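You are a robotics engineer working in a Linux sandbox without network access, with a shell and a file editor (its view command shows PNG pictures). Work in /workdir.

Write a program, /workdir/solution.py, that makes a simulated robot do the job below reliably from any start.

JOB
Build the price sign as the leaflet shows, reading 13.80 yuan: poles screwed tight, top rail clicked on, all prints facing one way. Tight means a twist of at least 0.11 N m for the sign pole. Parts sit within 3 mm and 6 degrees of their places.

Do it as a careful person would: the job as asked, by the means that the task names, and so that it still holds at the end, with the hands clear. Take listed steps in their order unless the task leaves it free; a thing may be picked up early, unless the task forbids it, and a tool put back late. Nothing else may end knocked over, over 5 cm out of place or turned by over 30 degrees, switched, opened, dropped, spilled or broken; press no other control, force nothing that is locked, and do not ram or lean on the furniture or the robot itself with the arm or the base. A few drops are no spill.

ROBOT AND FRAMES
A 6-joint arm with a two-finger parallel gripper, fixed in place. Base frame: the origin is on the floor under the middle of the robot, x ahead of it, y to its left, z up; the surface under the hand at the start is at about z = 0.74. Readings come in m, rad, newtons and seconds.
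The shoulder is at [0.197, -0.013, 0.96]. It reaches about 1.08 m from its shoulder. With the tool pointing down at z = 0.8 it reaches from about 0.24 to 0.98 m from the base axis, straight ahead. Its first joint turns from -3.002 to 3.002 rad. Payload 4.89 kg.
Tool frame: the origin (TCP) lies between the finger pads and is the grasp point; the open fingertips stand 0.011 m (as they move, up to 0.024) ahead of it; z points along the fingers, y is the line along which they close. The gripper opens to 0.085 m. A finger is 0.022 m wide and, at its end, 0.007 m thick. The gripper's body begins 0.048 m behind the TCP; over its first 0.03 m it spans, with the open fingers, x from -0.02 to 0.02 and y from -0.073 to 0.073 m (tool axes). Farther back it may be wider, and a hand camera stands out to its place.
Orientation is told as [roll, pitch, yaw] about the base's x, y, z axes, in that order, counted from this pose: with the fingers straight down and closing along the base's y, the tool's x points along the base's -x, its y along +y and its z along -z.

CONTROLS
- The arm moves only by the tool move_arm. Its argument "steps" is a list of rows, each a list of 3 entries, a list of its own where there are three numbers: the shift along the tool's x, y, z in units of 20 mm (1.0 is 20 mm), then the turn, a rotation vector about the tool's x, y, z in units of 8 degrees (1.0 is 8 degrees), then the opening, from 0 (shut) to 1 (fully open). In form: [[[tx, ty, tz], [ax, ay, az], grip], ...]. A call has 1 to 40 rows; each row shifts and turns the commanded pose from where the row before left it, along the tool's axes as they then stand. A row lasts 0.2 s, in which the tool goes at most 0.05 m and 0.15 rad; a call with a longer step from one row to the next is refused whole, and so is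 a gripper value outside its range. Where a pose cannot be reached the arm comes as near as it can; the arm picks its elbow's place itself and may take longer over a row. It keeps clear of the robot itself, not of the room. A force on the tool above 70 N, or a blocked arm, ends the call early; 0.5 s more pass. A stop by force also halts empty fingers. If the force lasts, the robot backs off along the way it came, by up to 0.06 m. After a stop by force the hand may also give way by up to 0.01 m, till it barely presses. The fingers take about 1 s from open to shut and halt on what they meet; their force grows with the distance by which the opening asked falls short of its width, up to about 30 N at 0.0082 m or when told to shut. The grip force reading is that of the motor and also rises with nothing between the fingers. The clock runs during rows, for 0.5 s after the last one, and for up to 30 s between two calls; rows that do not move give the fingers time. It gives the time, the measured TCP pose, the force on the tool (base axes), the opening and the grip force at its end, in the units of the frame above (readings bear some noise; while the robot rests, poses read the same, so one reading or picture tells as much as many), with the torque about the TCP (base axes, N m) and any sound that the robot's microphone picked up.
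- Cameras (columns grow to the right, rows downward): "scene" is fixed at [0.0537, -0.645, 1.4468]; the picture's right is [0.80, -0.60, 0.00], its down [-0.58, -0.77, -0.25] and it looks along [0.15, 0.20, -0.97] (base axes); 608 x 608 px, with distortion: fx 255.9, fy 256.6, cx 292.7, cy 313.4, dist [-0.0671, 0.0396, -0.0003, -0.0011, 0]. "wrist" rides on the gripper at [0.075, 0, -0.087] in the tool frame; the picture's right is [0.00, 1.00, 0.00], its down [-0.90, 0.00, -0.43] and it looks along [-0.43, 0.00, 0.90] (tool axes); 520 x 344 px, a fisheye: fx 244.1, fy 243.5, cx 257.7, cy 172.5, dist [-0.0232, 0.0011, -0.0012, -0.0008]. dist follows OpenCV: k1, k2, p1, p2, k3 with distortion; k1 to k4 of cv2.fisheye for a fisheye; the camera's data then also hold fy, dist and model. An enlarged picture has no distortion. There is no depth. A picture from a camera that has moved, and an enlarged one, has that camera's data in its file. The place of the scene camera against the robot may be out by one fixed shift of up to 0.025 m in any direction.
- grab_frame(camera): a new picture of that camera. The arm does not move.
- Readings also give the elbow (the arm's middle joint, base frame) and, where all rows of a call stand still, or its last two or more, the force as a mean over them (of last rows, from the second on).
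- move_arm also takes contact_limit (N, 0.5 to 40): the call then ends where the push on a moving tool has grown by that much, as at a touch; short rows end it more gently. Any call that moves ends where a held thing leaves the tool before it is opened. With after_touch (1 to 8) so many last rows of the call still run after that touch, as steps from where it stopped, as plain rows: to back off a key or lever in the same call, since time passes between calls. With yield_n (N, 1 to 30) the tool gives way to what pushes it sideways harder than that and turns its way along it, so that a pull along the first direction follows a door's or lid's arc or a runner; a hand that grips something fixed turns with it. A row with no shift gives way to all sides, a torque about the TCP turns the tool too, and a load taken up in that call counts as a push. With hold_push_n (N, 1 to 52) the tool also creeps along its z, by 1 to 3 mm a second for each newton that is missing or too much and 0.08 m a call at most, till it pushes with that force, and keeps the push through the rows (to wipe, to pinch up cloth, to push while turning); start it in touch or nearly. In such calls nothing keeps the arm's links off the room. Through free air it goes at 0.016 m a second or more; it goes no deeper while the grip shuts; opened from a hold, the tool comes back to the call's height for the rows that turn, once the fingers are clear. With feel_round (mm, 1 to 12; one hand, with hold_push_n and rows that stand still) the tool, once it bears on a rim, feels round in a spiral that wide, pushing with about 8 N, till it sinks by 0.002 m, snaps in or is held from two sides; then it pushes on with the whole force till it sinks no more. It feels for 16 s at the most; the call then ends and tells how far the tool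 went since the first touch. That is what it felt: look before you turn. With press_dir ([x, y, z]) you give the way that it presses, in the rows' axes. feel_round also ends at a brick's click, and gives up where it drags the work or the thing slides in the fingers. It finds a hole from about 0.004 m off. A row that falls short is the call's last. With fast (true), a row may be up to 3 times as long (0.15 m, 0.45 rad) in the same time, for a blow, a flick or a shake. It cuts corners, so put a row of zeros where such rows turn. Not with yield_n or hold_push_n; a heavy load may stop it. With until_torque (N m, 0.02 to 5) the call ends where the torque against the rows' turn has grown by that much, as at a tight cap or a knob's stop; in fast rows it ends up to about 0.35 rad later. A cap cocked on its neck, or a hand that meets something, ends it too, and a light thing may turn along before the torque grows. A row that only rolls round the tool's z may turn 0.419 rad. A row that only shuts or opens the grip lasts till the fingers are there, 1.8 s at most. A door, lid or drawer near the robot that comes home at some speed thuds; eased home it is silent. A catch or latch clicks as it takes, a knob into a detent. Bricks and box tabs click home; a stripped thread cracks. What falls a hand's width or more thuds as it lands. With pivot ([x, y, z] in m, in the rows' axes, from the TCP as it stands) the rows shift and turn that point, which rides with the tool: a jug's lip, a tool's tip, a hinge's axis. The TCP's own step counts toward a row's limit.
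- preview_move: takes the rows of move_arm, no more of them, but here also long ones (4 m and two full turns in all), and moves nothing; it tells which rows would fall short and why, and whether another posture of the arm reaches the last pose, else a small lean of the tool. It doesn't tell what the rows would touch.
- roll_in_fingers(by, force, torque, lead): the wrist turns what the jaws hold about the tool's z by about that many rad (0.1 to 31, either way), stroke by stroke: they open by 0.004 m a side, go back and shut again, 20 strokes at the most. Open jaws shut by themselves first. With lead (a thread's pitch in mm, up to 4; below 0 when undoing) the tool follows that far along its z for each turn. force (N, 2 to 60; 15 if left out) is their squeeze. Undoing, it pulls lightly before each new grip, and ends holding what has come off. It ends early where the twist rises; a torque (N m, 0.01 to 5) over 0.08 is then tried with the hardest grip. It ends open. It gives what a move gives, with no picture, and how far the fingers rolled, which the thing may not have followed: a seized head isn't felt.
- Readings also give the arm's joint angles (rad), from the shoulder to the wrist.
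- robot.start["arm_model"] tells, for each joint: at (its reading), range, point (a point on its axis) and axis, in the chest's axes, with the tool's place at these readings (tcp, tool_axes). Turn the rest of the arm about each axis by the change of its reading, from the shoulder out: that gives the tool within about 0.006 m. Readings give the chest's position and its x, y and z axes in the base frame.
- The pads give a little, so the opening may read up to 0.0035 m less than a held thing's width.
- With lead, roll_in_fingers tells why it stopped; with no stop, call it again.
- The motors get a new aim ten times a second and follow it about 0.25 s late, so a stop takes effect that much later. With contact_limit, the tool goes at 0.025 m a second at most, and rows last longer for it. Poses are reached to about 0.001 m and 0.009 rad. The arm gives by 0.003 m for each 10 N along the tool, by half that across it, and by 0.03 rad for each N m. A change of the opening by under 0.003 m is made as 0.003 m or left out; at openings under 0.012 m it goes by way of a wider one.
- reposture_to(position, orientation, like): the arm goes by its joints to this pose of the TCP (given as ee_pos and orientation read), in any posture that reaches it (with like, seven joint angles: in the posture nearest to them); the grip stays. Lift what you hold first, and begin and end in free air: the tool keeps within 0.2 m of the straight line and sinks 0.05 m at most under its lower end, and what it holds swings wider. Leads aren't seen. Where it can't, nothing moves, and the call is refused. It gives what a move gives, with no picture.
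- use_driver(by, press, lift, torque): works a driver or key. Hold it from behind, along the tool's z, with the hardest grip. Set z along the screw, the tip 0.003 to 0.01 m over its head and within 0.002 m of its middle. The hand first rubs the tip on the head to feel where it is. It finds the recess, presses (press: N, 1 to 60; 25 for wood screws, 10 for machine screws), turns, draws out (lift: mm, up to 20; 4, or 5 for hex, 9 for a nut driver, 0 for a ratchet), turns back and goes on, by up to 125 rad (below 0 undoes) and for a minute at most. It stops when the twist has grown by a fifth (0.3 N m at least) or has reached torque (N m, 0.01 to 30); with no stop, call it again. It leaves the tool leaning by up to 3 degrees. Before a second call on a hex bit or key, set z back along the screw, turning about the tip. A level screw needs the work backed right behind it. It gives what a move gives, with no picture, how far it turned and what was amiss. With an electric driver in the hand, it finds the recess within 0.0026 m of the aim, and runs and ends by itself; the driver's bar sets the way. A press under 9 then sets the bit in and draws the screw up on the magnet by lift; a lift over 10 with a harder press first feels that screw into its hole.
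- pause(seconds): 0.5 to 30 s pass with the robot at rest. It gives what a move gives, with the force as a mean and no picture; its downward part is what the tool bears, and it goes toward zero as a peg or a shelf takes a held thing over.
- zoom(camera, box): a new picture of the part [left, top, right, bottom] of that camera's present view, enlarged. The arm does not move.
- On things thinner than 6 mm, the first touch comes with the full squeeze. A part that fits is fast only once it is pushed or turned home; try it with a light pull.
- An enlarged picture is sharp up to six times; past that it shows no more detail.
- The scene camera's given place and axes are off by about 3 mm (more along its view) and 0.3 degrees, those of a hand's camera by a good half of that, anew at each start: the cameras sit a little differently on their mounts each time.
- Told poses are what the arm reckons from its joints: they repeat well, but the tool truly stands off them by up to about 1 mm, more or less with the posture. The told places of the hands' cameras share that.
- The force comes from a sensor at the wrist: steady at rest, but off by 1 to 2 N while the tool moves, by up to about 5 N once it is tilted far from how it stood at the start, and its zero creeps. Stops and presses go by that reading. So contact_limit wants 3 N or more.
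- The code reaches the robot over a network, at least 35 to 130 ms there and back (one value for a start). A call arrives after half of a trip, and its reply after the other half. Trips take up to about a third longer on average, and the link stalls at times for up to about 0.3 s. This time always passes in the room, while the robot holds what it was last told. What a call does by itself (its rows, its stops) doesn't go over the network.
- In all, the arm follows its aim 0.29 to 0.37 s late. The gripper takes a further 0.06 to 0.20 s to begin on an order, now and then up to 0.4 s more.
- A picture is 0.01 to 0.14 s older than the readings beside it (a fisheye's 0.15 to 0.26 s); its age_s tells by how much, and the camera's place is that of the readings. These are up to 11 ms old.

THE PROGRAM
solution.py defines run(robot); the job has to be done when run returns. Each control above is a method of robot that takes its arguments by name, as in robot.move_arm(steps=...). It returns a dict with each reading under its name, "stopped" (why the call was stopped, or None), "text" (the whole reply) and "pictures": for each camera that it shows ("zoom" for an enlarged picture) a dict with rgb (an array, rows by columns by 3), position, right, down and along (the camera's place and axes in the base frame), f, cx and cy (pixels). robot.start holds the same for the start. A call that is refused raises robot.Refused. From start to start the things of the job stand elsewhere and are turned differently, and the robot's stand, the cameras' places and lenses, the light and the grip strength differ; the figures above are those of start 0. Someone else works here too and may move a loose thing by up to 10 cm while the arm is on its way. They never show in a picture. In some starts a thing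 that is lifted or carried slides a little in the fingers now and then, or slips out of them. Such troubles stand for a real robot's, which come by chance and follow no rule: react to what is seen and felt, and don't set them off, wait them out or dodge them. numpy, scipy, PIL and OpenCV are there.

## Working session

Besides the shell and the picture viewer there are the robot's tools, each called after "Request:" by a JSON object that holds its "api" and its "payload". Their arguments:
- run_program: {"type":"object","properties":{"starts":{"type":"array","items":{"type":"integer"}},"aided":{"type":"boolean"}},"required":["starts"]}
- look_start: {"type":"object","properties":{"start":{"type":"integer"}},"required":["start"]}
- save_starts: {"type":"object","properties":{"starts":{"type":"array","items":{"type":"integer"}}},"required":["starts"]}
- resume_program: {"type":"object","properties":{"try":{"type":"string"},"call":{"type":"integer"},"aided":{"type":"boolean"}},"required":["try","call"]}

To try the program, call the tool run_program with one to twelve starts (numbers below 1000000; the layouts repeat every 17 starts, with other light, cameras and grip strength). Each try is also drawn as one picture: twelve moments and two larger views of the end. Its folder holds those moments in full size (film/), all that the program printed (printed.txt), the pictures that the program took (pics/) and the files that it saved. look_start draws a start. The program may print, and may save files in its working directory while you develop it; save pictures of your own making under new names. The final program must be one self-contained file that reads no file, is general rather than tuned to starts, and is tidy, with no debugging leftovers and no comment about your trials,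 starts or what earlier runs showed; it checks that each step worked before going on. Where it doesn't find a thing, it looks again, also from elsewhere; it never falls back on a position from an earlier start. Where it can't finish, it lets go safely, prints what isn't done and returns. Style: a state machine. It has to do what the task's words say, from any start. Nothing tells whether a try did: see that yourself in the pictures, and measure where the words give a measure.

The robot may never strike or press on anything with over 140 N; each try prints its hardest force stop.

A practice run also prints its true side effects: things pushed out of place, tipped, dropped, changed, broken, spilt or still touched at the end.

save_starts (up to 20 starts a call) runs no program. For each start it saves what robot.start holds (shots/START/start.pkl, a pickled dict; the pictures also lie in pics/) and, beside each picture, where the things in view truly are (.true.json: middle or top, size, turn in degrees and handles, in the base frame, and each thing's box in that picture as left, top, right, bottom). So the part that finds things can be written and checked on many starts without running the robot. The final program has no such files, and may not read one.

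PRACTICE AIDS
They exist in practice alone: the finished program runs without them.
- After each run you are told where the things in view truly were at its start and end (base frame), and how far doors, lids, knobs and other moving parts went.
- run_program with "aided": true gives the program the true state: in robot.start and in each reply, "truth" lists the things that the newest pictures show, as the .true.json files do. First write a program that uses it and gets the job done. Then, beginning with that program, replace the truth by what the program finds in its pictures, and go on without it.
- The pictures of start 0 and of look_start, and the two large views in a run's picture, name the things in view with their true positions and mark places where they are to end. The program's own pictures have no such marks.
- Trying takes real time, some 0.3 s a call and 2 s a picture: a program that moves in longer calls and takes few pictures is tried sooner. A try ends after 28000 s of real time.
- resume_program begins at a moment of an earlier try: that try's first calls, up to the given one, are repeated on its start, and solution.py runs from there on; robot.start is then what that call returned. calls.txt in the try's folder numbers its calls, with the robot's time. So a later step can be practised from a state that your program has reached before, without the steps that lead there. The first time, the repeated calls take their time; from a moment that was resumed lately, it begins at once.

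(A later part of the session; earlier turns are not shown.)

Request:
{"api": "run_program", "payload": {"starts": [0], "aided": true}}

```text
start 0: the program ran to its end; ended at 1 s after 8 calls; force stops 0; side effects: none; picture: runs/003_start0/film.png
truly, at the start (base frame, m): sign base middle [0.225, -0.522, 0.752], turned -162.0 degrees; price frame middle [-0.05, -0.689, 0.782], turned 57.0 degrees; yuan tile middle [0.485, -0.478, 0.781], turned -135.0 degrees; number one tile middle [0.599, -0.477, 0.781], turned -135.0 degrees; number three tile middle [0.598, -0.363, 0.781], turned -135.0 degrees; number eight tile middle [0.637, -0.438, 0.781], turned -135.0 degrees; number zero tile middle [0.523, -0.44, 0.781], turned -135.0 degrees; name card middle [0.108, -0.737, 0.782], turned -140.0 degrees; orange starburst middle [-0.015, -0.792, 0.795], turned -140.0 degrees; sign pole middle [0.116, -0.877, 0.751], turned 57.0 degrees; sign pole middle [0.294, -0.703, 0.751], turned 79.0 degrees; top rail middle [0.124, -0.803, 0.755], turned -135.0 degrees
truly, at the end (base frame, m): sign base middle [0.225, -0.522, 0.752], turned -162.0 degrees; price frame middle [-0.05, -0.689, 0.782], turned 57.0 degrees; yuan tile middle [0.485, -0.478, 0.781], turned -135.0 degrees; number one tile middle [0.599, -0.477, 0.781], turned -135.0 degrees; number three tile middle [0.598, -0.363, 0.781], turned -135.0 degrees; number eight tile middle [0.637, -0.438, 0.781], turned -135.0 degrees; number zero tile middle [0.523, -0.44, 0.781], turned -135.0 degrees; name card middle [0.108, -0.737, 0.782], turned -140.0 degrees; orange starburst middle [-0.015, -0.792, 0.795], turned -140.0 degrees; sign pole middle [0.116, -0.877, 0.751],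 turned 57.0 degrees; sign pole middle [0.294, -0.703, 0.751], turned 79.0 degrees; top rail middle [0.124, -0.803, 0.755], turned -135.0 degrees
p_z': [0.752, 0.81]}, {'name': 'number three tile', 'centre': [0.598, -0.363, 0.781], 'size': [0.036, 0.009, 0.058], 'yaw': -135.0, 'tilt': 0, 'foot_top_z': [0.752, 0.81]}, {'name': 'number eight tile', 'centre': [0.637, -0.438, 0.781], 'size': [0.036, 0.009, 0.058], 'yaw': -135.0, 'tilt': 0, 'foot_top_z': [0.752, 0.81]}, {'name': 'number zero tile', 'centre': [0.523, -0.44, 0.781], 'size': [0.036, 0.009, 0.058], 'yaw': -135.0, 'tilt': 0, 'foot_top_z': [0.752, 0.81]}, {'name': 'name card', 'centre': [0.108, -0.737, 0.782], 'size': [0.16, 0.004, 0.06], 'yaw': -140.0, 'tilt': 0, 'foot_top_z': [0.752, 0.812]}, {'name': 'orange starburst', 'centre': [-0.015, -0.792, 0.795], 'size': [0.056, 0.008, 0.086], 'yaw': -140.0, 'tilt': 0, 'foot_top_z': [0.752, 0.838]}, {'name': 'sign pole', 'centre': [0.116, -0.877, 0.751], 'size': [0.022, 0.022, 0.084], 'yaw': 57.0, 'tilt': 90, 'foot_top_z': [0.74, 0.762]}, {'name': 'sign pole', 'centre': [0.294, -0.703, 0.751], 'size': [0.022, 0.022, 0.084], 'yaw': 79.0, 'tilt': 90, 'foot_top_z': [0.74, 0.762]}, {'name': 'top rail', 'centre': [0.124, -0.803, 0.755], 'size': [0.244, 0.022, 0.031], 'yaw': -135.0, 'tilt': 0, 'foot_top_z': [0.74, 0.771]}], 'pictures': {'zoom': {'position': array([ 0.0537, -0.645 ,  1.4468]), 'right': array([ 0.7996, -0.6005,  0.    ]), 'down': array([-0.5817, -0.7746, -0.2483]), 'along': array([ 0.1491,  0.1986, -0.9687]), 'f': 1231.8, 'cx': 133.7, 'cy': 320.5, 'age_s': 0.054, 'rgb': array([[[ 25,  24,  21],
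        [ 25,  23,  21],
        [ 24,  22,  20],
        ...,
        [118,  88,  51],
        [121,  91,  54],
        [120,  90,  52]],

       [[ 26,  25,  22],
        [ 24,  24,  22],
        [ 24,  24,  22],
        ...,
        [121,  91,  53],
        [122,  92,  55],
        [121,  92,  53]],

       [[ 24,  25,  22],
        [ 24,  23,  21],
        [ 24,  23,  21],
        ...,
        [120,  89,  51],
        [120,  89,  52],
        [119,  89,  52]],

       ...,

       [[ 75,  17,  11],
        [ 76,  18,  12],
        [ 75,  18,  12],
        ...,
        [ 96, 111, 118],
        [ 98, 113, 119],
        [ 99, 113, 120]],

       [[ 75,  16,  11],
        [ 75,  16,  10],
        [ 76,  17,  12],
        ...,
        [ 98, 112, 119],
        [ 99, 112, 120],
        [ 99, 112, 121]],

       [[ 76,  16,  10],
        [ 76,  15,  10],
        [ 76,  17,  11],
        ...,
        [ 99, 113, 121],
        [101, 114, 121],
        [100, 112, 121]]], shape=(608, 608, 3), dtype=uint8)}}}
```

```bash
cd /workdir; ls -R runs/003_start0; cat runs/003_start0/calls.txt; head -c 1500 runs/003_start0/printed.txt
```

```text
runs/003_start0:
calls.txt
film
film.png
pics
printed.txt
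solution.py

runs/003_start0/film:
00_0s.png
01_0s.png
02_0s.png
03_0s.png
04_0s.png
05_0s.png
06_1s.png
07_1s.png
08_1s.png
09_1s.png
10_1s.png
11_1s.png

runs/003_start0/pics:
000_scene.json
000_scene.png
000_wrist.json
000_wrist.png
001_zoom.json
001_zoom.png
002_zoom.json
002_zoom.png
003_zoom.json
003_zoom.png
004_zoom.json
004_zoom.png
005_zoom.json
005_zoom.png
006_zoom.json
006_zoom.png
007_zoom.json
007_zoom.png
008_zoom.json
008_zoom.png
1 0.1 s zoom
2 0.2 s zoom
3 0.3 s zoom
4 0.4 s zoom
5 0.5 s zoom
6 0.6 s zoom
7 0.7 s zoom
8 0.8 s zoom
{'position': array([ 0.0537, -0.645 ,  1.4468]), 'right': array([ 0.7996, -0.6005,  0.    ]), 'down': array([-0.5817, -0.7746, -0.2483]), 'along': array([ 0.1491,  0.1986, -0.9687]), 'f': 657.8, 'cx': -213.1, 'cy': 272.9, 'age_s': 0.059, 'rgb': (608, 608, 3)}
{'position': array([ 0.0537, -0.645 ,  1.4468]), 'right': array([ 0.7996, -0.6005,  0.    ]), 'down': array([-0.5817, -0.7746, -0.2483]), 'along': array([ 0.1491,  0.1986, -0.9687]), 'f': 1478.4, 'cx': -628.0, 'cy': 502.1, 'age_s': 0.082, 'rgb': (608, 608, 3)}
{'position': array([ 0.0537, -0.645 ,  1.4468]), 'right': array([ 0.7996, -0.6005,  0.    ]), 'down': array([-0.5817, -0.7746, -0.2483]), 'along': array([ 0.1491,  0.1986, -0.9687]), 'f': 1475.9, 'cx': -626.5, 'cy': -31.8, 'age_s': 0.058, 'rgb': (608, 608, 3)}
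{'position': array([ 0.0537, -0.645 ,  1.4468]), 'right': array([ 0.7996, -0.6005,  0.    ]), 'down': array([-0.5817, -0.7746, -0.2483]), 'along': array([ 0.1491,  0.1986, -0.9687]), 'f': 1515.4, 'cx': -1078.3, 'cy': 567.6, 'age_s': 0.081, 'rgb': (608, 608, 3)}
{'position': array([ 0.0537, -0.645 ,  1.4468]), 'right': array([ 0.7996, -0.6005,  0.    ]), 'down': array([-0.5817, -0.7746, -0.2483]), 'along': array([ 0.1491,  0.1986, -0.9687]), 'f': 1315.7, 'cx': -933.9, 'cy': -35.1, 'age_s': 0.068, 'rgb': (608, 608, 3)}
{'position': array([ 0.0537, -0.645 ,  1.4468]), 'right': array([ 0.7996, -0.6005,  0.    ]), 'down': array([-0.5817, -0.7746, -0.2483]), 'along': array([ 0.1491,  0.1986, -0.9687]), 'f': 1078.4,
```

View /workdir/runs/003_start0/pics/001_zoom.png

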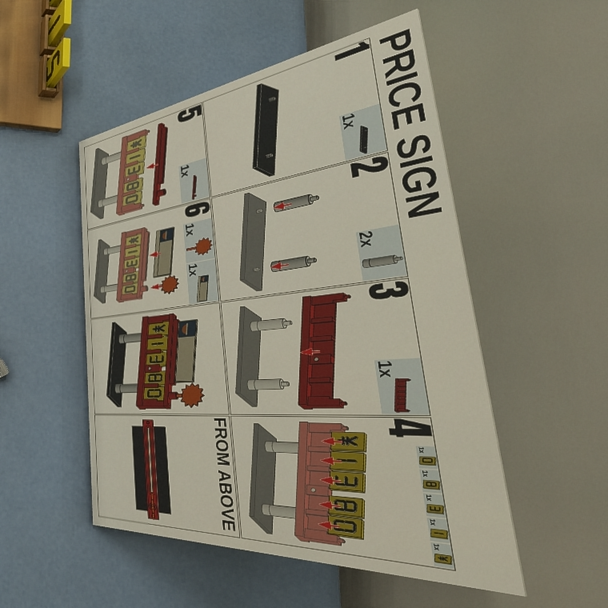

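View /workdir/runs/003_start0/pics/006_zoom.png

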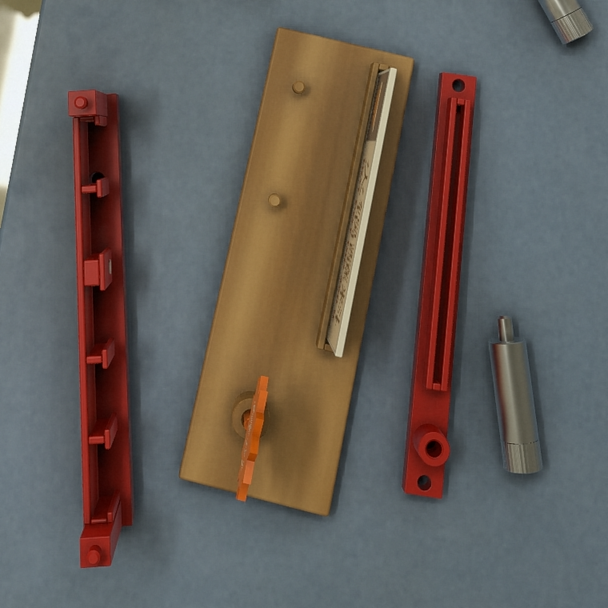

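View /workdir/runs/003_start0/film.png

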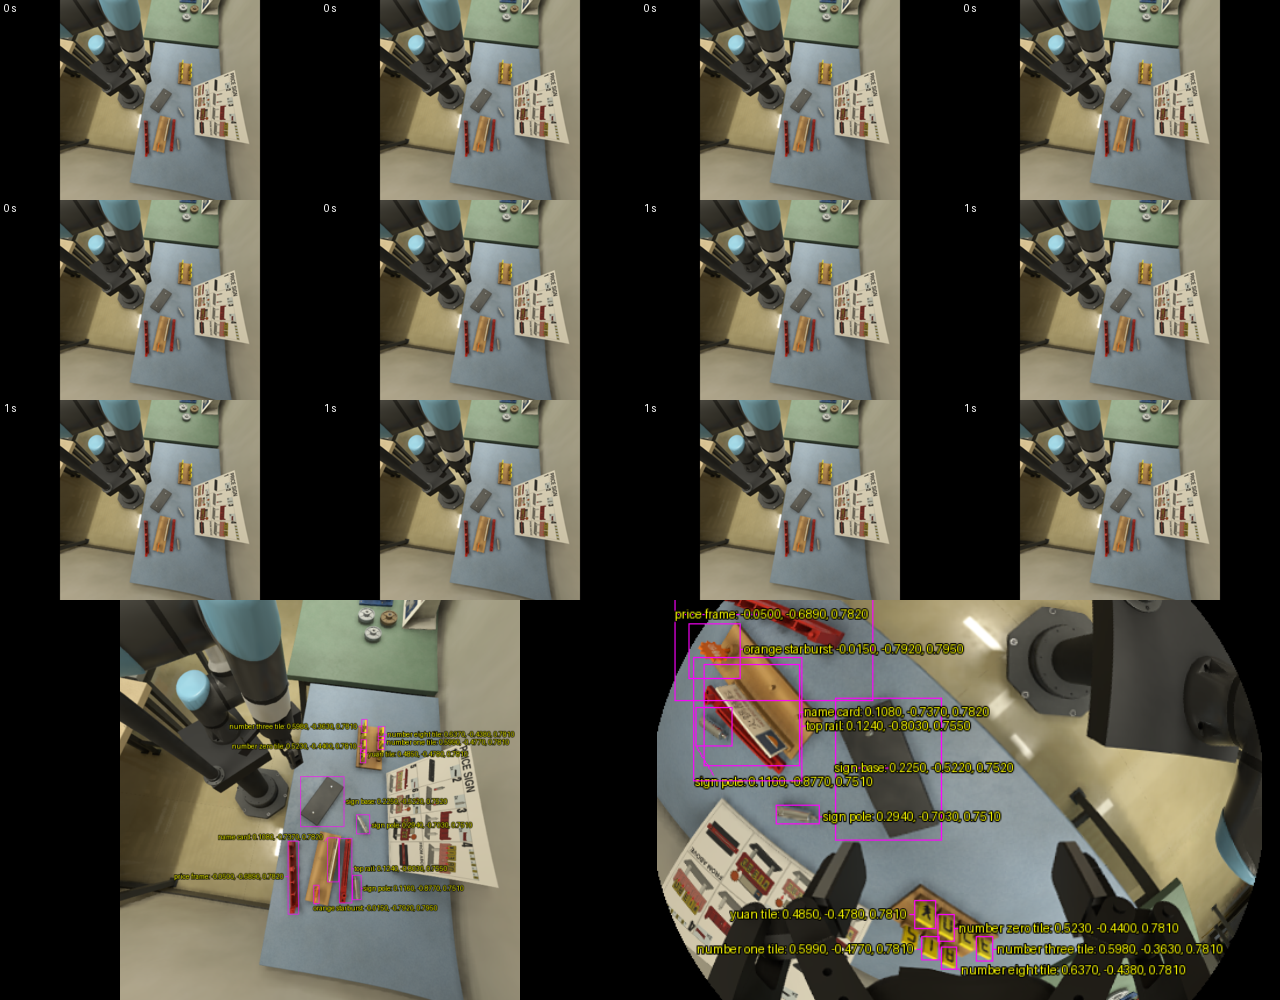

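```bash
cd /workdir; python3 - <<'E'
from PIL import Image
ims=[Image.open(f'runs/003_start0/pics/00{i}_zoom.png').rotate(90) for i in (4,5,2,3)]
W=Image.new('RGB',(1216,1216))
for i,m in enumerate(ims): W.paste(m,((i%2)*608,(i//2)*608))
W.save('pics/leaf.png')
ims=[Image.open(f'runs/003_start0/pics/00{i}_zoom.png') for i in (7,8)]
W=Image.new('RGB',(1216,608))
for i,m in enumerate(ims): W.paste(m,((i%2)*608,(i//2)*608))
W.save('pics/b.png')
E
```

```text
(no output)
```

View /workdir/pics/leaf.png

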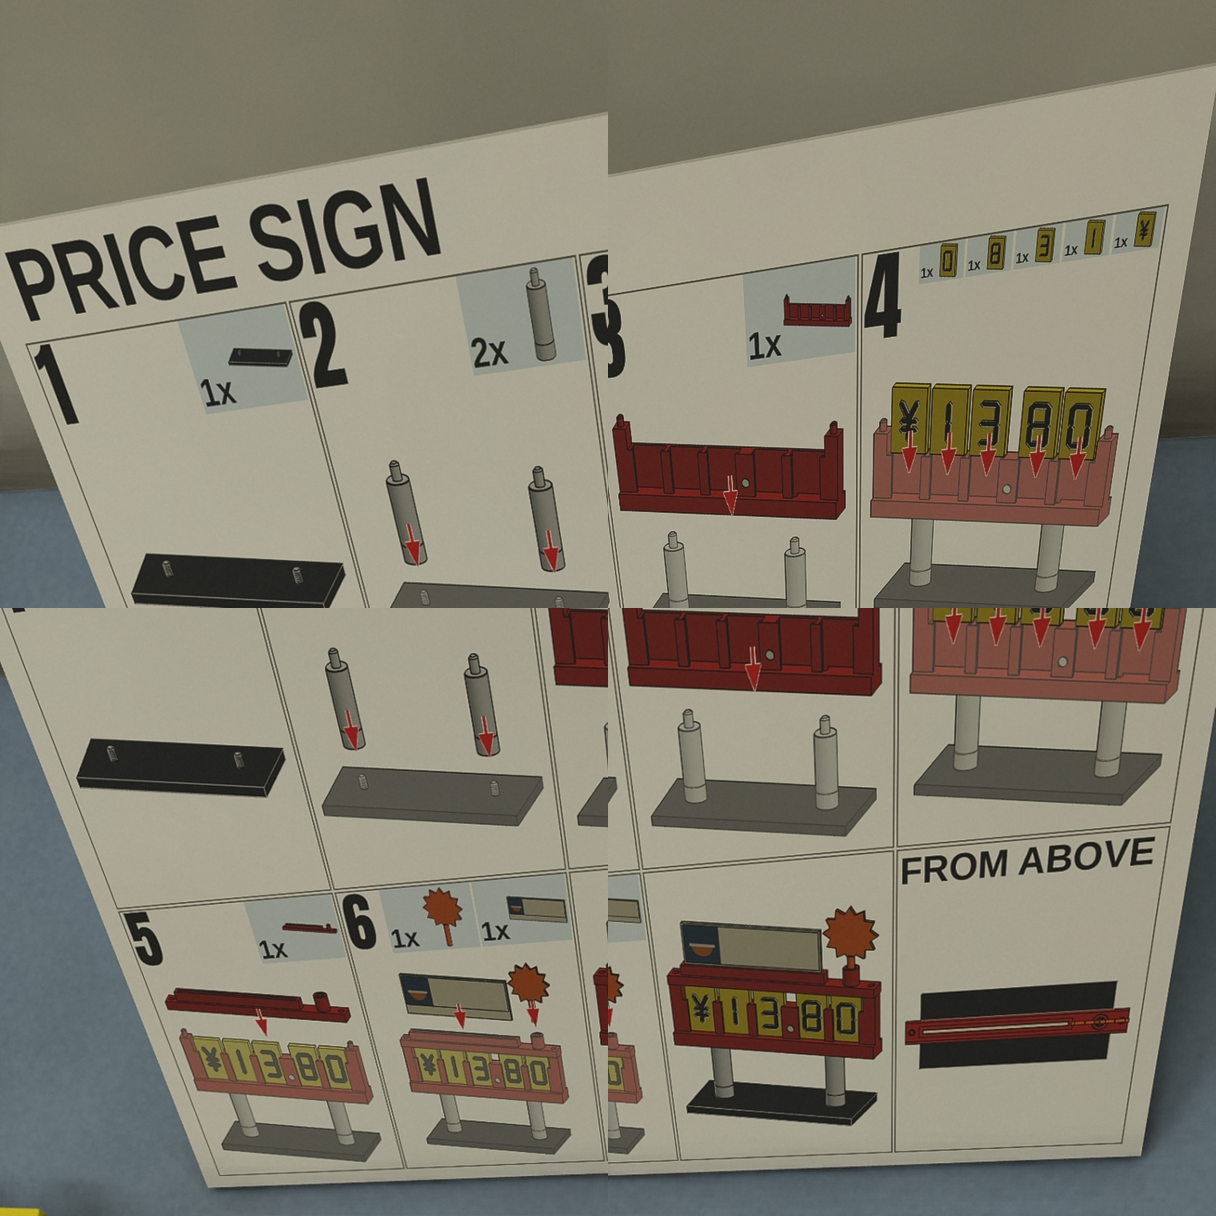

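View /workdir/pics/b.png

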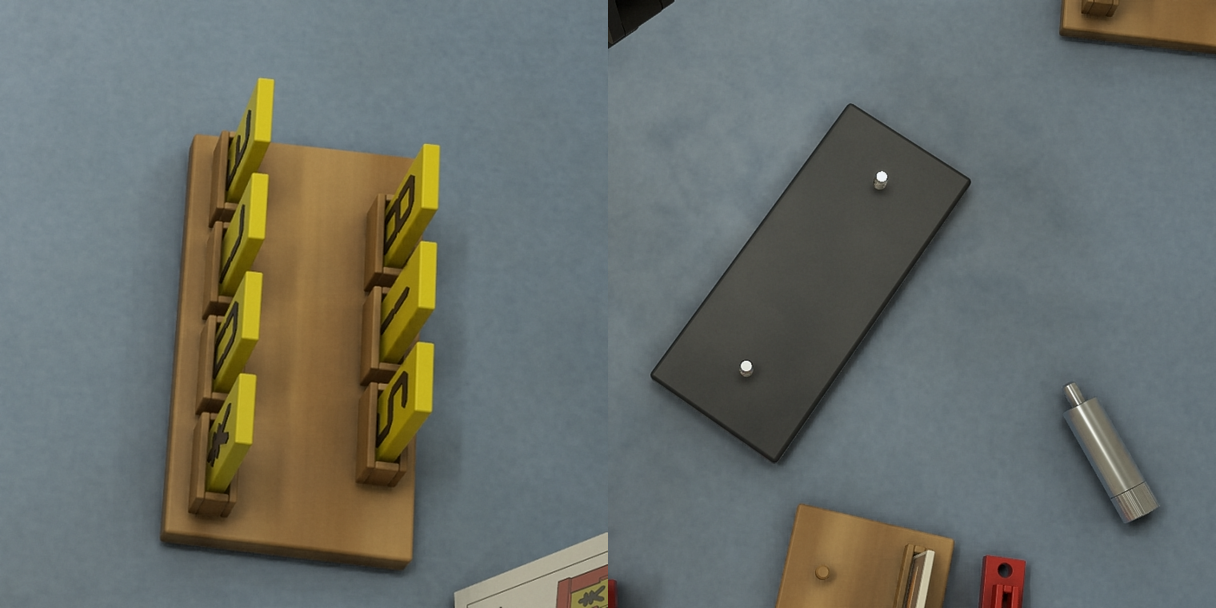

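```bash
cd /workdir; python3 - <<'E'
from PIL import Image, ImageDraw
import pickle
for k,rng in enumerate([range(2,8),range(8,14),range(14,17)]):
    W=Image.new('RGB',(608*3,608*((len(rng)+2)//3)))
    for i,s in enumerate(rng):
        d=pickle.load(open(f'shots/{s}/start.pkl','rb'))
        m=Image.fromarray(d['pictures']['scene']['rgb']); ImageDraw.Draw(m).text((5,5),str(s),fill=(255,0,0),font_size=30)
        W.paste(m,((i%3)*608,(i//3)*608))
    W.save(f'pics/all{k}.png')
E
```

```text
(no output)
```

View /workdir/pics/all0.png

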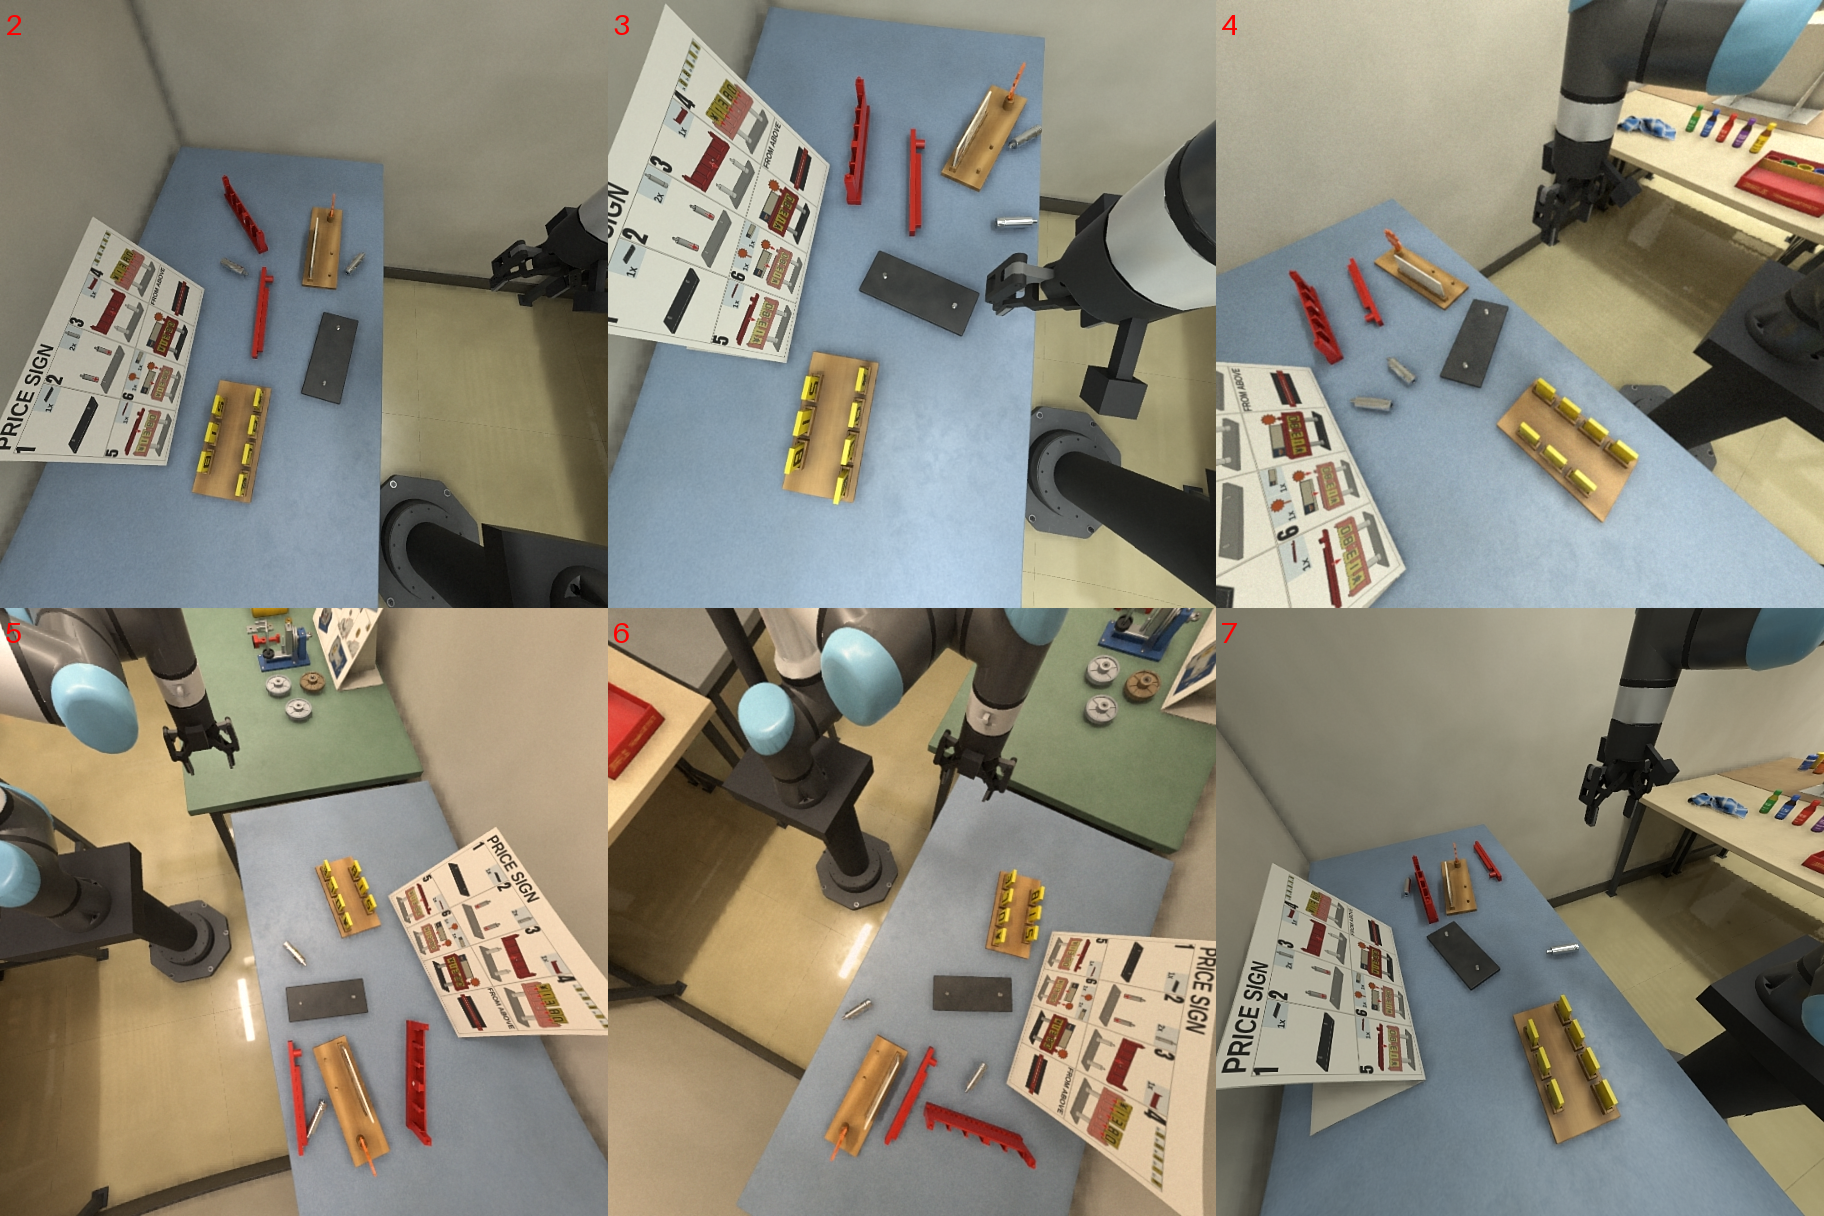

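View /workdir/pics/all1.png

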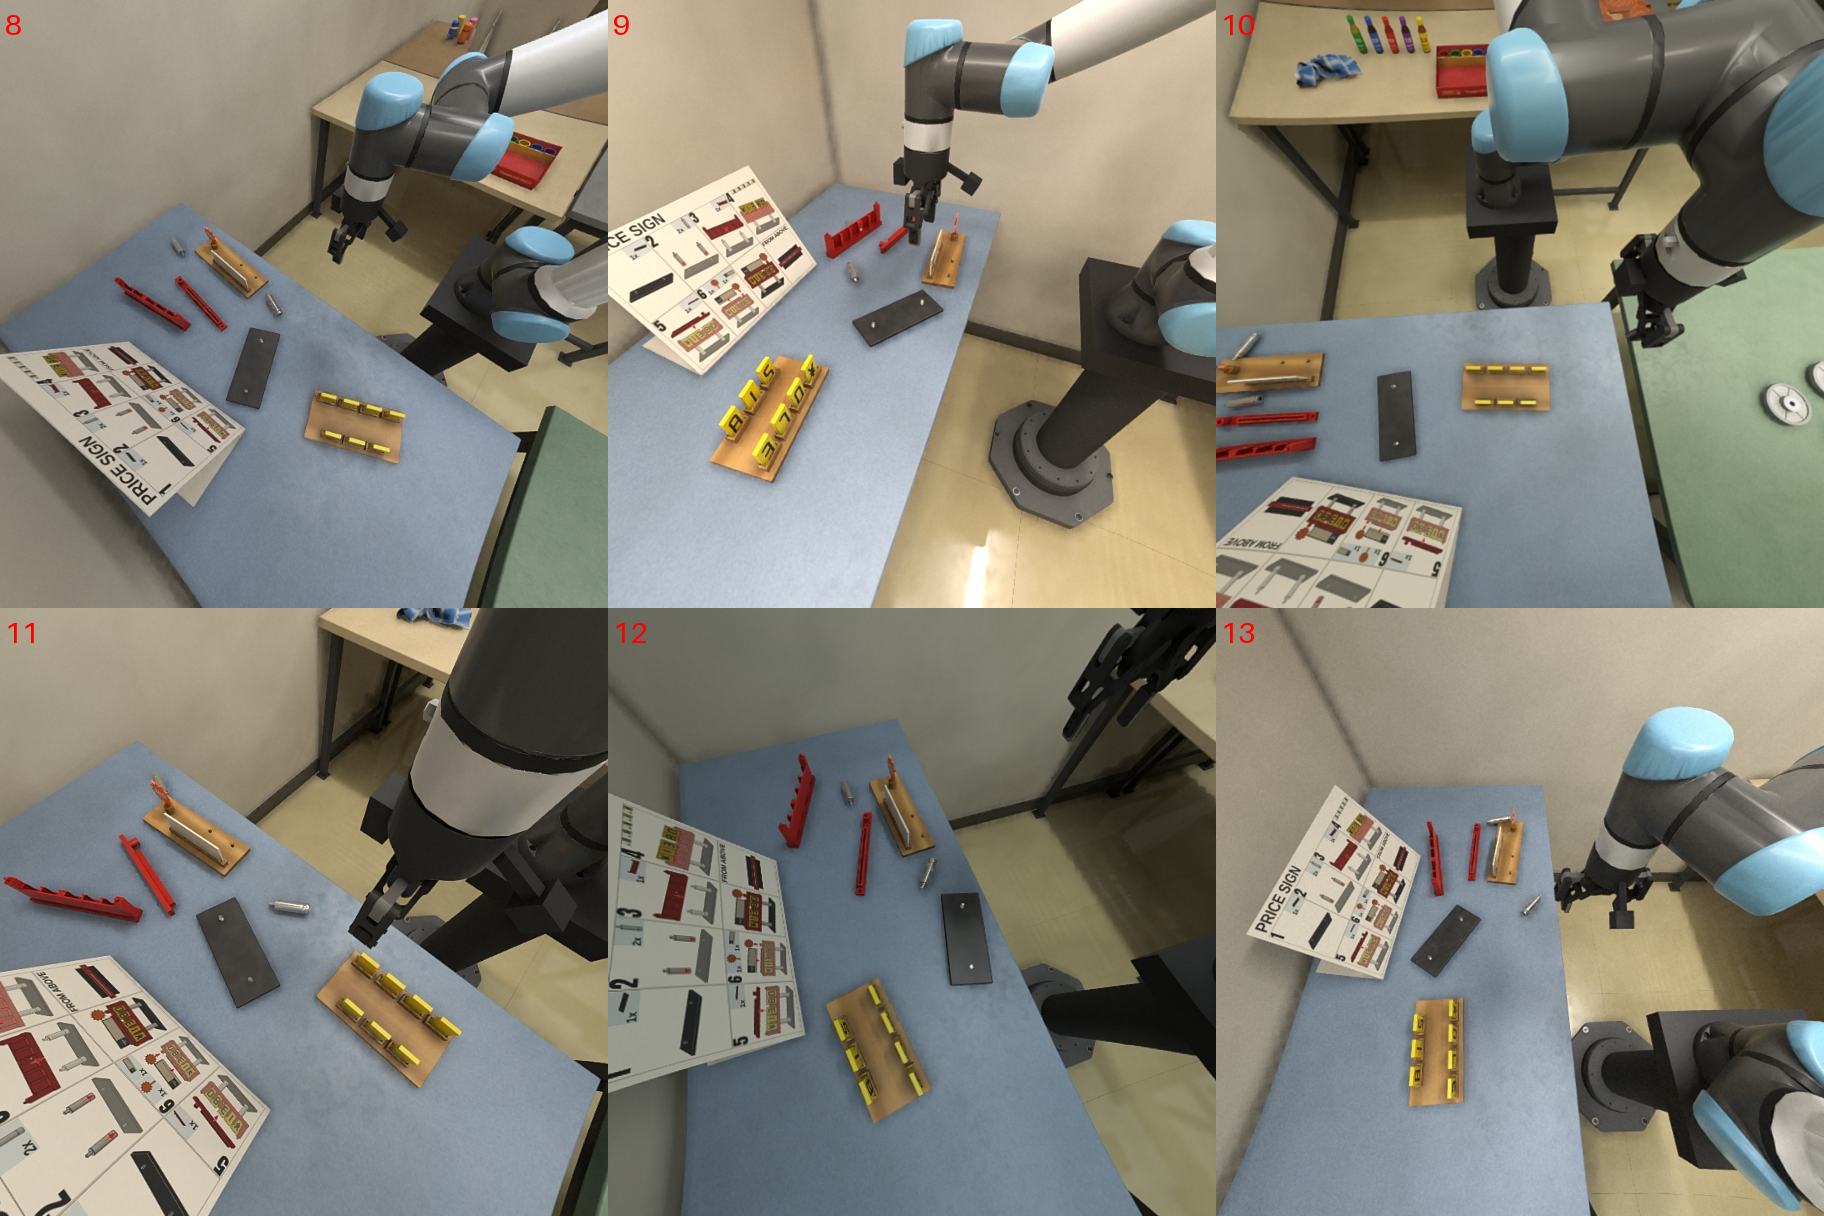

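View /workdir/pics/all2.png

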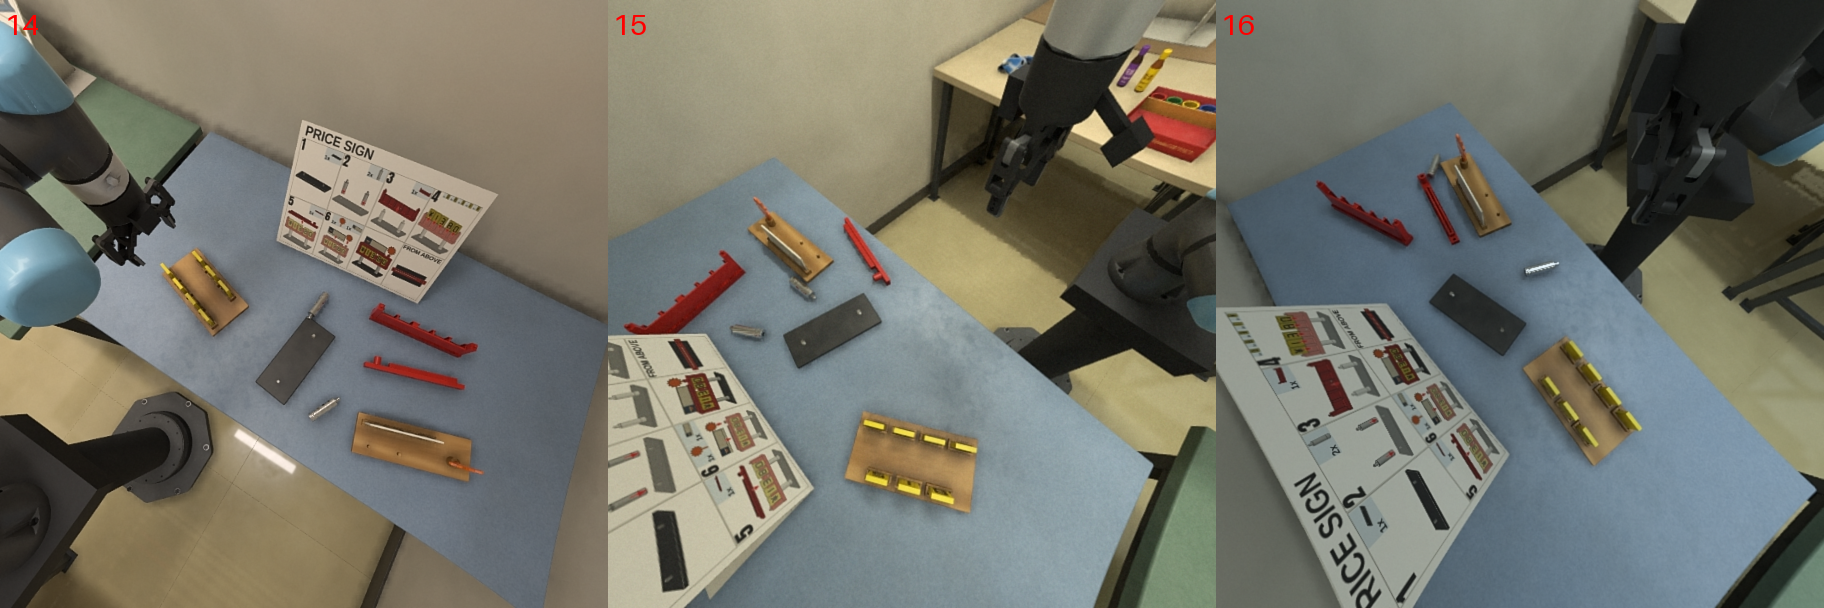

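```bash
cd /workdir; python3 - <<'E'
import pickle,json,numpy as np
for s in range(17):
    d=pickle.load(open(f'shots/{s}/start.pkl','rb'))
    m=d['arm_model']
    T=json.load(open(f'shots/{s}/pics/000_scene.true.json'))['things']
    p0=np.array(m['point'][0][:2])+d['chest position'][:2]
    out=[]
    for x in T:
        if x['name'] in('price frame','top rail','sign pole','orange starburst','sign base','name card'):
            v=np.array(x['centre'][:2])-p0
            a=(x['yaw']-np.degrees(np.arctan2(v[1],v[0]))+90)%180-90
            out.append(f"{x['name'].split()[1][:5]} {np.linalg.norm(v):.2f}/{a:.0f}")
    print(s,m['point'][0],d['chest position'],d['joint angles'][0],'|',', '.join(out))
    w=d['pictures']['wrist']; print('     ',np.round(w['position']-d['ee_pos'],4),w['along'],w['f'],w['fy'],w['cx'],w['cy'],w['dist'])
E
```

```text
0 [0.06, 0.0, 0.0] [0.0001, -0.0, 0.9599] -1.663 | base 0.55/-90, frame 0.70/-24, card 0.74/-54, starb 0.80/-45, pole 0.88/-37, pole 0.74/-29, rail 0.81/-50
      [-0.0756  0.0004  0.0865] [ 4.314e-01 -9.000e-04 -9.022e-01] 244.1 243.5 257.7 172.5 [-0.0232  0.0011 -0.0012 -0.0008]
1 [0.06, 0.0, 0.0] [0.0, -0.0002, 0.9601] 1.056 | base 0.85/-88, frame 1.03/-57, card 0.85/-47, starb 0.92/-40, pole 0.66/59, pole 0.84/-83, rail 0.75/-54
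      [-0.0755  0.0002  0.0869] [ 0.4305  0.001  -0.9026] 244.1 243.5 257.7 172.5 [-0.0232  0.0011 -0.0012 -0.0008]
2 [0.06, 0.0, 0.0] [-0.0, 0.0001, 0.9599] 0.08 | base 0.61/-57, frame 1.07/-7, card 0.86/-38, starb 0.95/-31, pole 0.79/-63, pole 0.95/16, rail 0.80/-48
      [-0.0751 -0.0004  0.0867] [ 4.314e-01  4.000e-04 -9.021e-01] 244.1 243.5 257.7 172.5 [-0.0232  0.0011 -0.0012 -0.0008]
3 [0.06, 0.0, 0.0] [0.0, -0.0, 0.9601] 0.88 | base 0.74/11, frame 1.04/-48, card 0.91/-60, starb 0.95/-52, pole 0.70/59, pole 0.86/-80, rail 0.90/-43
      [-0.0751 -0.0005  0.0865] [ 0.4296 -0.0014 -0.9029] 244.1 243.5 257.7 172.5 [-0.0232  0.0011 -0.0012 -0.0008]
4 [0.06, 0.0, 0.0] [0.0002, -0.0, 0.96] 0.358 | base 0.65/76, frame 1.02/-50, card 0.81/-24, starb 0.92/-19, pole 0.86/-15, pole 0.81/-43, rail 0.96/-48
      [-0.0749  0.0003  0.0868] [ 0.4283  0.001  -0.9037] 244.1 243.5 257.7 172.5 [-0.0232  0.0011 -0.0012 -0.0008]
5 [0.06, 0.0, 0.0] [0.0001, -0.0, 0.9598] 1.707 | base 0.71/26, frame 0.97/-70, card 0.84/-38, starb 0.92/-32, pole 0.59/-35, pole 0.82/13, rail 0.75/-46
      [-0.0748 -0.0002  0.0873] [ 0.429  -0.0021 -0.9033] 244.1 243.5 257.7 172.5 [-0.0232  0.0011 -0.0012 -0.0008]
6 [0.06, 0.0, 0.0] [0.0001, -0.0001, 0.96] 1.381 | base 0.75/49, frame 1.01/44, card 0.83/-44, starb 0.91/-37, pole 0.92/-68, pole 0.64/-73, rail 0.88/-48
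      [-0.0754  0.0007  0.0867] [ 0.4304 -0.0026 -0.9026] 244.1 243.5 257.7 172.5 [-0.0232  0.0011 -0.0012 -0.0008]
7 [0.06, 0.0, 0.0] [0.0002, -0.0, 0.9601] 0.302 | base 0.74/-36, frame 0.94/-43, card 0.88/-49, starb 0.94/-42, pole 0.49/31, pole 1.02/-55, rail 0.89/-27
      [-0.0755 -0.0002  0.0868] [ 0.4339  0.0018 -0.9009] 244.1 243.5 257.7 172.5 [-0.0232  0.0011 -0.0012 -0.0008]
8 [0.06, 0.0, 0.0] [0.0, -0.0001, 0.96] 0.361 | base 0.68/60, frame 0.96/-32, card 0.75/-37, starb 0.84/-29, pole 0.96/-41, pole 0.61/-60, rail 0.83/-46
      [-0.0755 -0.0001  0.0866] [ 0.4345 -0.0022 -0.9007] 244.1 243.5 257.7 172.5 [-0.0232  0.0011 -0.0012 -0.0008]
9 [0.06, 0.0, 0.0] [-0.0, -0.0001, 0.96] -0.052 | base 0.55/39, frame 0.80/87, card 0.52/-73, starb 0.54/-58, pole 0.84/-45, pole 0.71/-53, rail 0.70/-82
      [-0.0746  0.0001  0.0866] [ 0.432   0.001  -0.9018] 244.1 243.5 257.7 172.5 [-0.0232  0.0011 -0.0012 -0.0008]
10 [0.06, 0.0, 0.0] [-0.0, -0.0001, 0.9602] 1.669 | base 0.72/31, frame 0.95/-47, card 0.82/-42, starb 0.90/-35, pole 0.92/55, pole 0.86/-71, rail 0.90/-47
      [-0.0758 -0.0002  0.0866] [ 0.4309  0.0017 -0.9024] 244.1 243.5 257.7 172.5 [-0.0232  0.0011 -0.0012 -0.0008]
11 [0.06, 0.0, 0.0] [0.0001, 0.0, 0.96] 0.916 | base 0.69/-78, frame 1.00/-17, card 0.77/-33, starb 0.86/-26, pole 0.92/57, pole 0.57/-19, rail 0.87/-53
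      [-0.0754  0.0005  0.0866] [ 0.4293 -0.0034 -0.9032] 244.1 243.5 257.7 172.5 [-0.0232  0.0011 -0.0012 -0.0008]
12 [0.06, 0.0, 0.0] [-0.0, 0.0001, 0.9601] 0.246 | base 0.54/-75, frame 1.05/-66, card 0.80/-38, starb 0.88/-31, pole 0.66/-87, pole 0.97/-39, rail 0.83/-68
      [-0.0747 -0.0001  0.0872] [ 4.311e-01 -4.000e-04 -9.023e-01] 244.1 243.5 257.7 172.5 [-0.0232  0.0011 -0.0012 -0.0008]
13 [0.06, 0.0, 0.0] [-0.0001, -0.0, 0.9601] 0.586 | base 0.73/82, frame 0.92/-40, card 0.79/-48, starb 0.86/-40, pole 0.92/72, pole 0.59/-85, rail 0.87/-45
      [-0.0754  0.0003  0.0869] [ 4.297e-01 -7.000e-04 -9.029e-01] 244.1 243.5 257.7 172.5 [-0.0232  0.0011 -0.0012 -0.0008]
14 [0.06, 0.0, 0.0] [0.0001, -0.0001, 0.9601] 1.361 | base 0.66/21, frame 0.96/-50, card 0.82/-26, starb 0.92/-20, pole 0.78/33, pole 0.67/13, rail 0.91/-33
      [-0.0758  0.0002  0.0867] [ 4.294e-01 -7.000e-04 -9.032e-01] 244.1 243.5 257.7 172.5 [-0.0232  0.0011 -0.0012 -0.0008]
15 [0.06, 0.0, 0.0] [-0.0001, -0.0, 0.9601] 0.492 | base 0.73/23, frame 1.05/53, card 0.86/-36, starb 0.95/-29, pole 0.80/52, pole 0.93/-18, rail 0.68/-49
      [-0.0748  0.0005  0.087 ] [ 0.4294 -0.003  -0.9031] 244.1 243.5 257.7 172.5 [-0.0232  0.0011 -0.0012 -0.0008]
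16 [0.06, 0.0, 0.0] [-0.0, -0.0001, 0.9598] 0.768 | base 0.66/-75, frame 0.81/-41, card 0.55/-76, starb 0.57/-62, pole 0.65/-9, pole 0.48/-23, rail 0.64/-74
      [-0.0751 -0.0005  0.0866] [ 0.4293  0.001  -0.9032] 244.1 243.5 257.7 172.5 [-0.0232  0.0011 -0.0012 -0.0008]
```

```bash
mkdir -p /workdir/src /workdir/dev; cd /workdir; cat > src/a_geom.py <<'E'
import math

import cv2
import numpy as np
from scipy.spatial.transform import Rotation

MM = 1e-3
DEG = math.pi / 180
EX, EY, EZ = np.eye(3)
DOWN = np.diag([-1.0, 1.0, -1.0])


# ---------------------------------------------------------------- geometry

def unit(v):
    v = np.asarray(v, float)
    return v / max(np.linalg.norm(v), 1e-12)


def turn(v):
    return cv2.Rodrigues(np.asarray(v, float))[0]


def turn_vector(R):
    return Rotation.from_matrix(R).as_rotvec()


def pose(R=None, p=(0, 0, 0)):
    T = np.eye(4)
    if R is not None:
        T[:3, :3] = R
    T[:3, 3] = p
    return T


def flat(x, y, z, yaw):
    return pose(turn(EZ * yaw), (x, y, z))


def inv(T):
    return pose(T[:3, :3].T, -T[:3, :3].T @ T[:3, 3])


def apply(T, pts):
    return np.asarray(pts, float) @ T[:3, :3].T + T[:3, 3]


def shifted(T, d):
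    return pose(T[:3, :3], T[:3, 3] + d)


def axes(z, y):
    """Rotation whose z axis is z and whose y axis is as near to y as can be."""
    z = unit(z)
    x = unit(np.cross(y, z))
    return np.column_stack([x, np.cross(z, x), z])


def heading(v):
    return math.atan2(v[1], v[0])


def level(a):
    return np.array([math.cos(a), math.sin(a), 0.0])


def wrap(a):
    return (a + math.pi) % (2 * math.pi) - math.pi


def apart(A, B):
    """Distance and angle between two poses."""
    c = (np.trace(A[:3, :3].T @ B[:3, :3]) - 1) / 2
    return float(np.linalg.norm(A[:3, 3] - B[:3, 3])), math.acos(min(1.0, max(-1.0, c)))


def between(A, B, s):
    R = A[:3, :3] @ turn(s * turn_vector(A[:3, :3].T @ B[:3, :3]))
    return pose(R, A[:3, 3] + s * (B[:3, 3] - A[:3, 3]))


class Kinematics:
    """Closed-form kinematics of the arm, elbow up, with the lengths taken from its model."""

    def __init__(self, start):
        model = start["arm_model"]
        pts = np.array(model["point"])
        ax = np.array(model["axis"])
        self.origin = np.array(start["chest position"]) + pts[0]
        left = ax[1]

        def span(a, b):
            d = b - a
            return float(np.linalg.norm(d - left * (d @ left)))

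        self.upper = span(pts[1], pts[3])
        self.fore = span(pts[3], pts[4])
        self.side = float((pts[5] - pts[0]) @ left)
        self.knuckle = float((pts[5] - pts[6]) @ ax[5])
        self.hand = float((np.array(model["tcp"]) - pts[5]) @ ax[6])
        self.limits = np.array(model["range"])[[0, 1, 3, 4, 5, 6]]

    def joints(self, T):
        """Joint angles for a tool pose, or None when it is out of reach."""
        z = T[:3, 2]
        w = T[:3, 3] - self.hand * z - self.origin
        r = math.hypot(w[0], w[1])
        if r <= self.side:
            return None
        q0 = wrap(heading(w) - math.asin(self.side / r))
        ahead, left = level(q0), level(q0 + math.pi / 2)
        za, zl = z @ ahead, z @ left
        pitch = math.atan2(-za, -z[2])
        q4 = math.acos(min(1.0, max(-1.0, zl)))
        link = ahead * math.cos(pitch) - EZ * math.sin(pitch)
        e = w - self.knuckle * link
        a, h = e @ ahead, e[2]
        c = (a * a + h * h - self.upper ** 2 - self.fore ** 2) / (2 * self.upper * self.fore)
        if abs(c) > 1:
            return None
        q2 = math.acos(c)
        q1 = math.atan2(a, h) - math.atan2(self.fore * math.sin(q2), self.upper + self.fore * c)
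        q5 = math.atan2(link @ T[:3, 1], -link @ T[:3, 0])
        return np.array([q0, q1, q2, q1 + q2 - pitch, q4, q5])

    def chain(self, q):
        """Elbow, the three wrist points and the tool pose at these joint angles."""
        ahead, left = level(q[0]), level(q[0] + math.pi / 2)
        elbow = self.origin + self.upper * (ahead * math.sin(q[1]) + EZ * math.cos(q[1]))
        first = elbow + self.fore * (ahead * math.sin(q[1] + q[2]) + EZ * math.cos(q[1] + q[2]))
        second = first + self.side * left
        pitch = q[1] + q[2] - q[3]
        link = ahead * math.cos(pitch) - EZ * math.sin(pitch)
        third = second + self.knuckle * link
        z = left * math.cos(q[4]) - (ahead * math.sin(pitch) + EZ * math.cos(pitch)) * math.sin(q[4])
        across = np.cross(link, z)
        x = -link * math.cos(q[5]) + across * math.sin(q[5])
        R = np.column_stack([x, np.cross(z, x), z])
        return elbow, first, second, third, pose(R, third + self.hand * z)

    def tool(self, q):
        return self.chain(q)[4]
E
python3 - <<'E'
import sys,pickle
sys.path.insert(0,'/workdir/src')
from a_geom import *
np.set_printoptions(precision=4,suppress=True)
for s in (0,1,5):
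    d=pickle.load(open(f'/workdir/shots/{s}/start.pkl','rb'))
    K=Kinematics(d); print(K.upper,K.fore,K.side,K.knuckle,K.hand)
    q=K.joints(pose(DOWN,d['ee_pos'])); print(q,d['joint angles']); print(K.tool(q))
q=np.array([.3,.2,1.2,1.9,1.2,.7]); print(K.joints(K.tool(q)))
E
```

```text
0.4250212811651129 0.39192874183994814 0.13397378000000001 0.09996830000000004 0.24206611
[-1.664  -0.1811  1.9549  1.7738  1.5708 -1.664 ] [-1.663, -0.182, 0.0, 1.957, 1.775, 1.571, -1.663]
[[-1.      0.      0.      0.1556]
 [ 0.      1.     -0.     -0.418 ]
 [-0.     -0.     -1.      1.0569]
 [ 0.      0.      0.      1.    ]]
0.4250429992429188 0.392018851586601 0.13397644 0.09993709999999997 0.24200608999999998
[ 1.0559 -0.1853  2.0372  1.8519  1.5708  1.0559] [1.056, -0.187, 0.0, 2.039, 1.852, 1.571, 1.056]
[[-1.      0.     -0.      0.1395]
 [ 0.      1.      0.      0.4124]
 [ 0.      0.     -1.      1.0271]
 [ 0.      0.      0.      1.    ]]
0.42500545141154666 0.39199560125949545 0.13402421000000003 0.09996617000000001 0.24198469000000003
[ 1.7079 -0.0057  1.9881  1.9824  1.5708  1.7079] [1.707, -0.005, 0.0, 1.986, 1.979, 1.569, 1.707]
[[-1.     -0.     -0.     -0.1351]
 [ 0.      1.     -0.      0.4342]
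 [ 0.     -0.     -1.      0.986 ]
 [ 0.      0.      0.      1.    ]]
[0.3 0.2 1.2 1.9 1.2 0.7]
```

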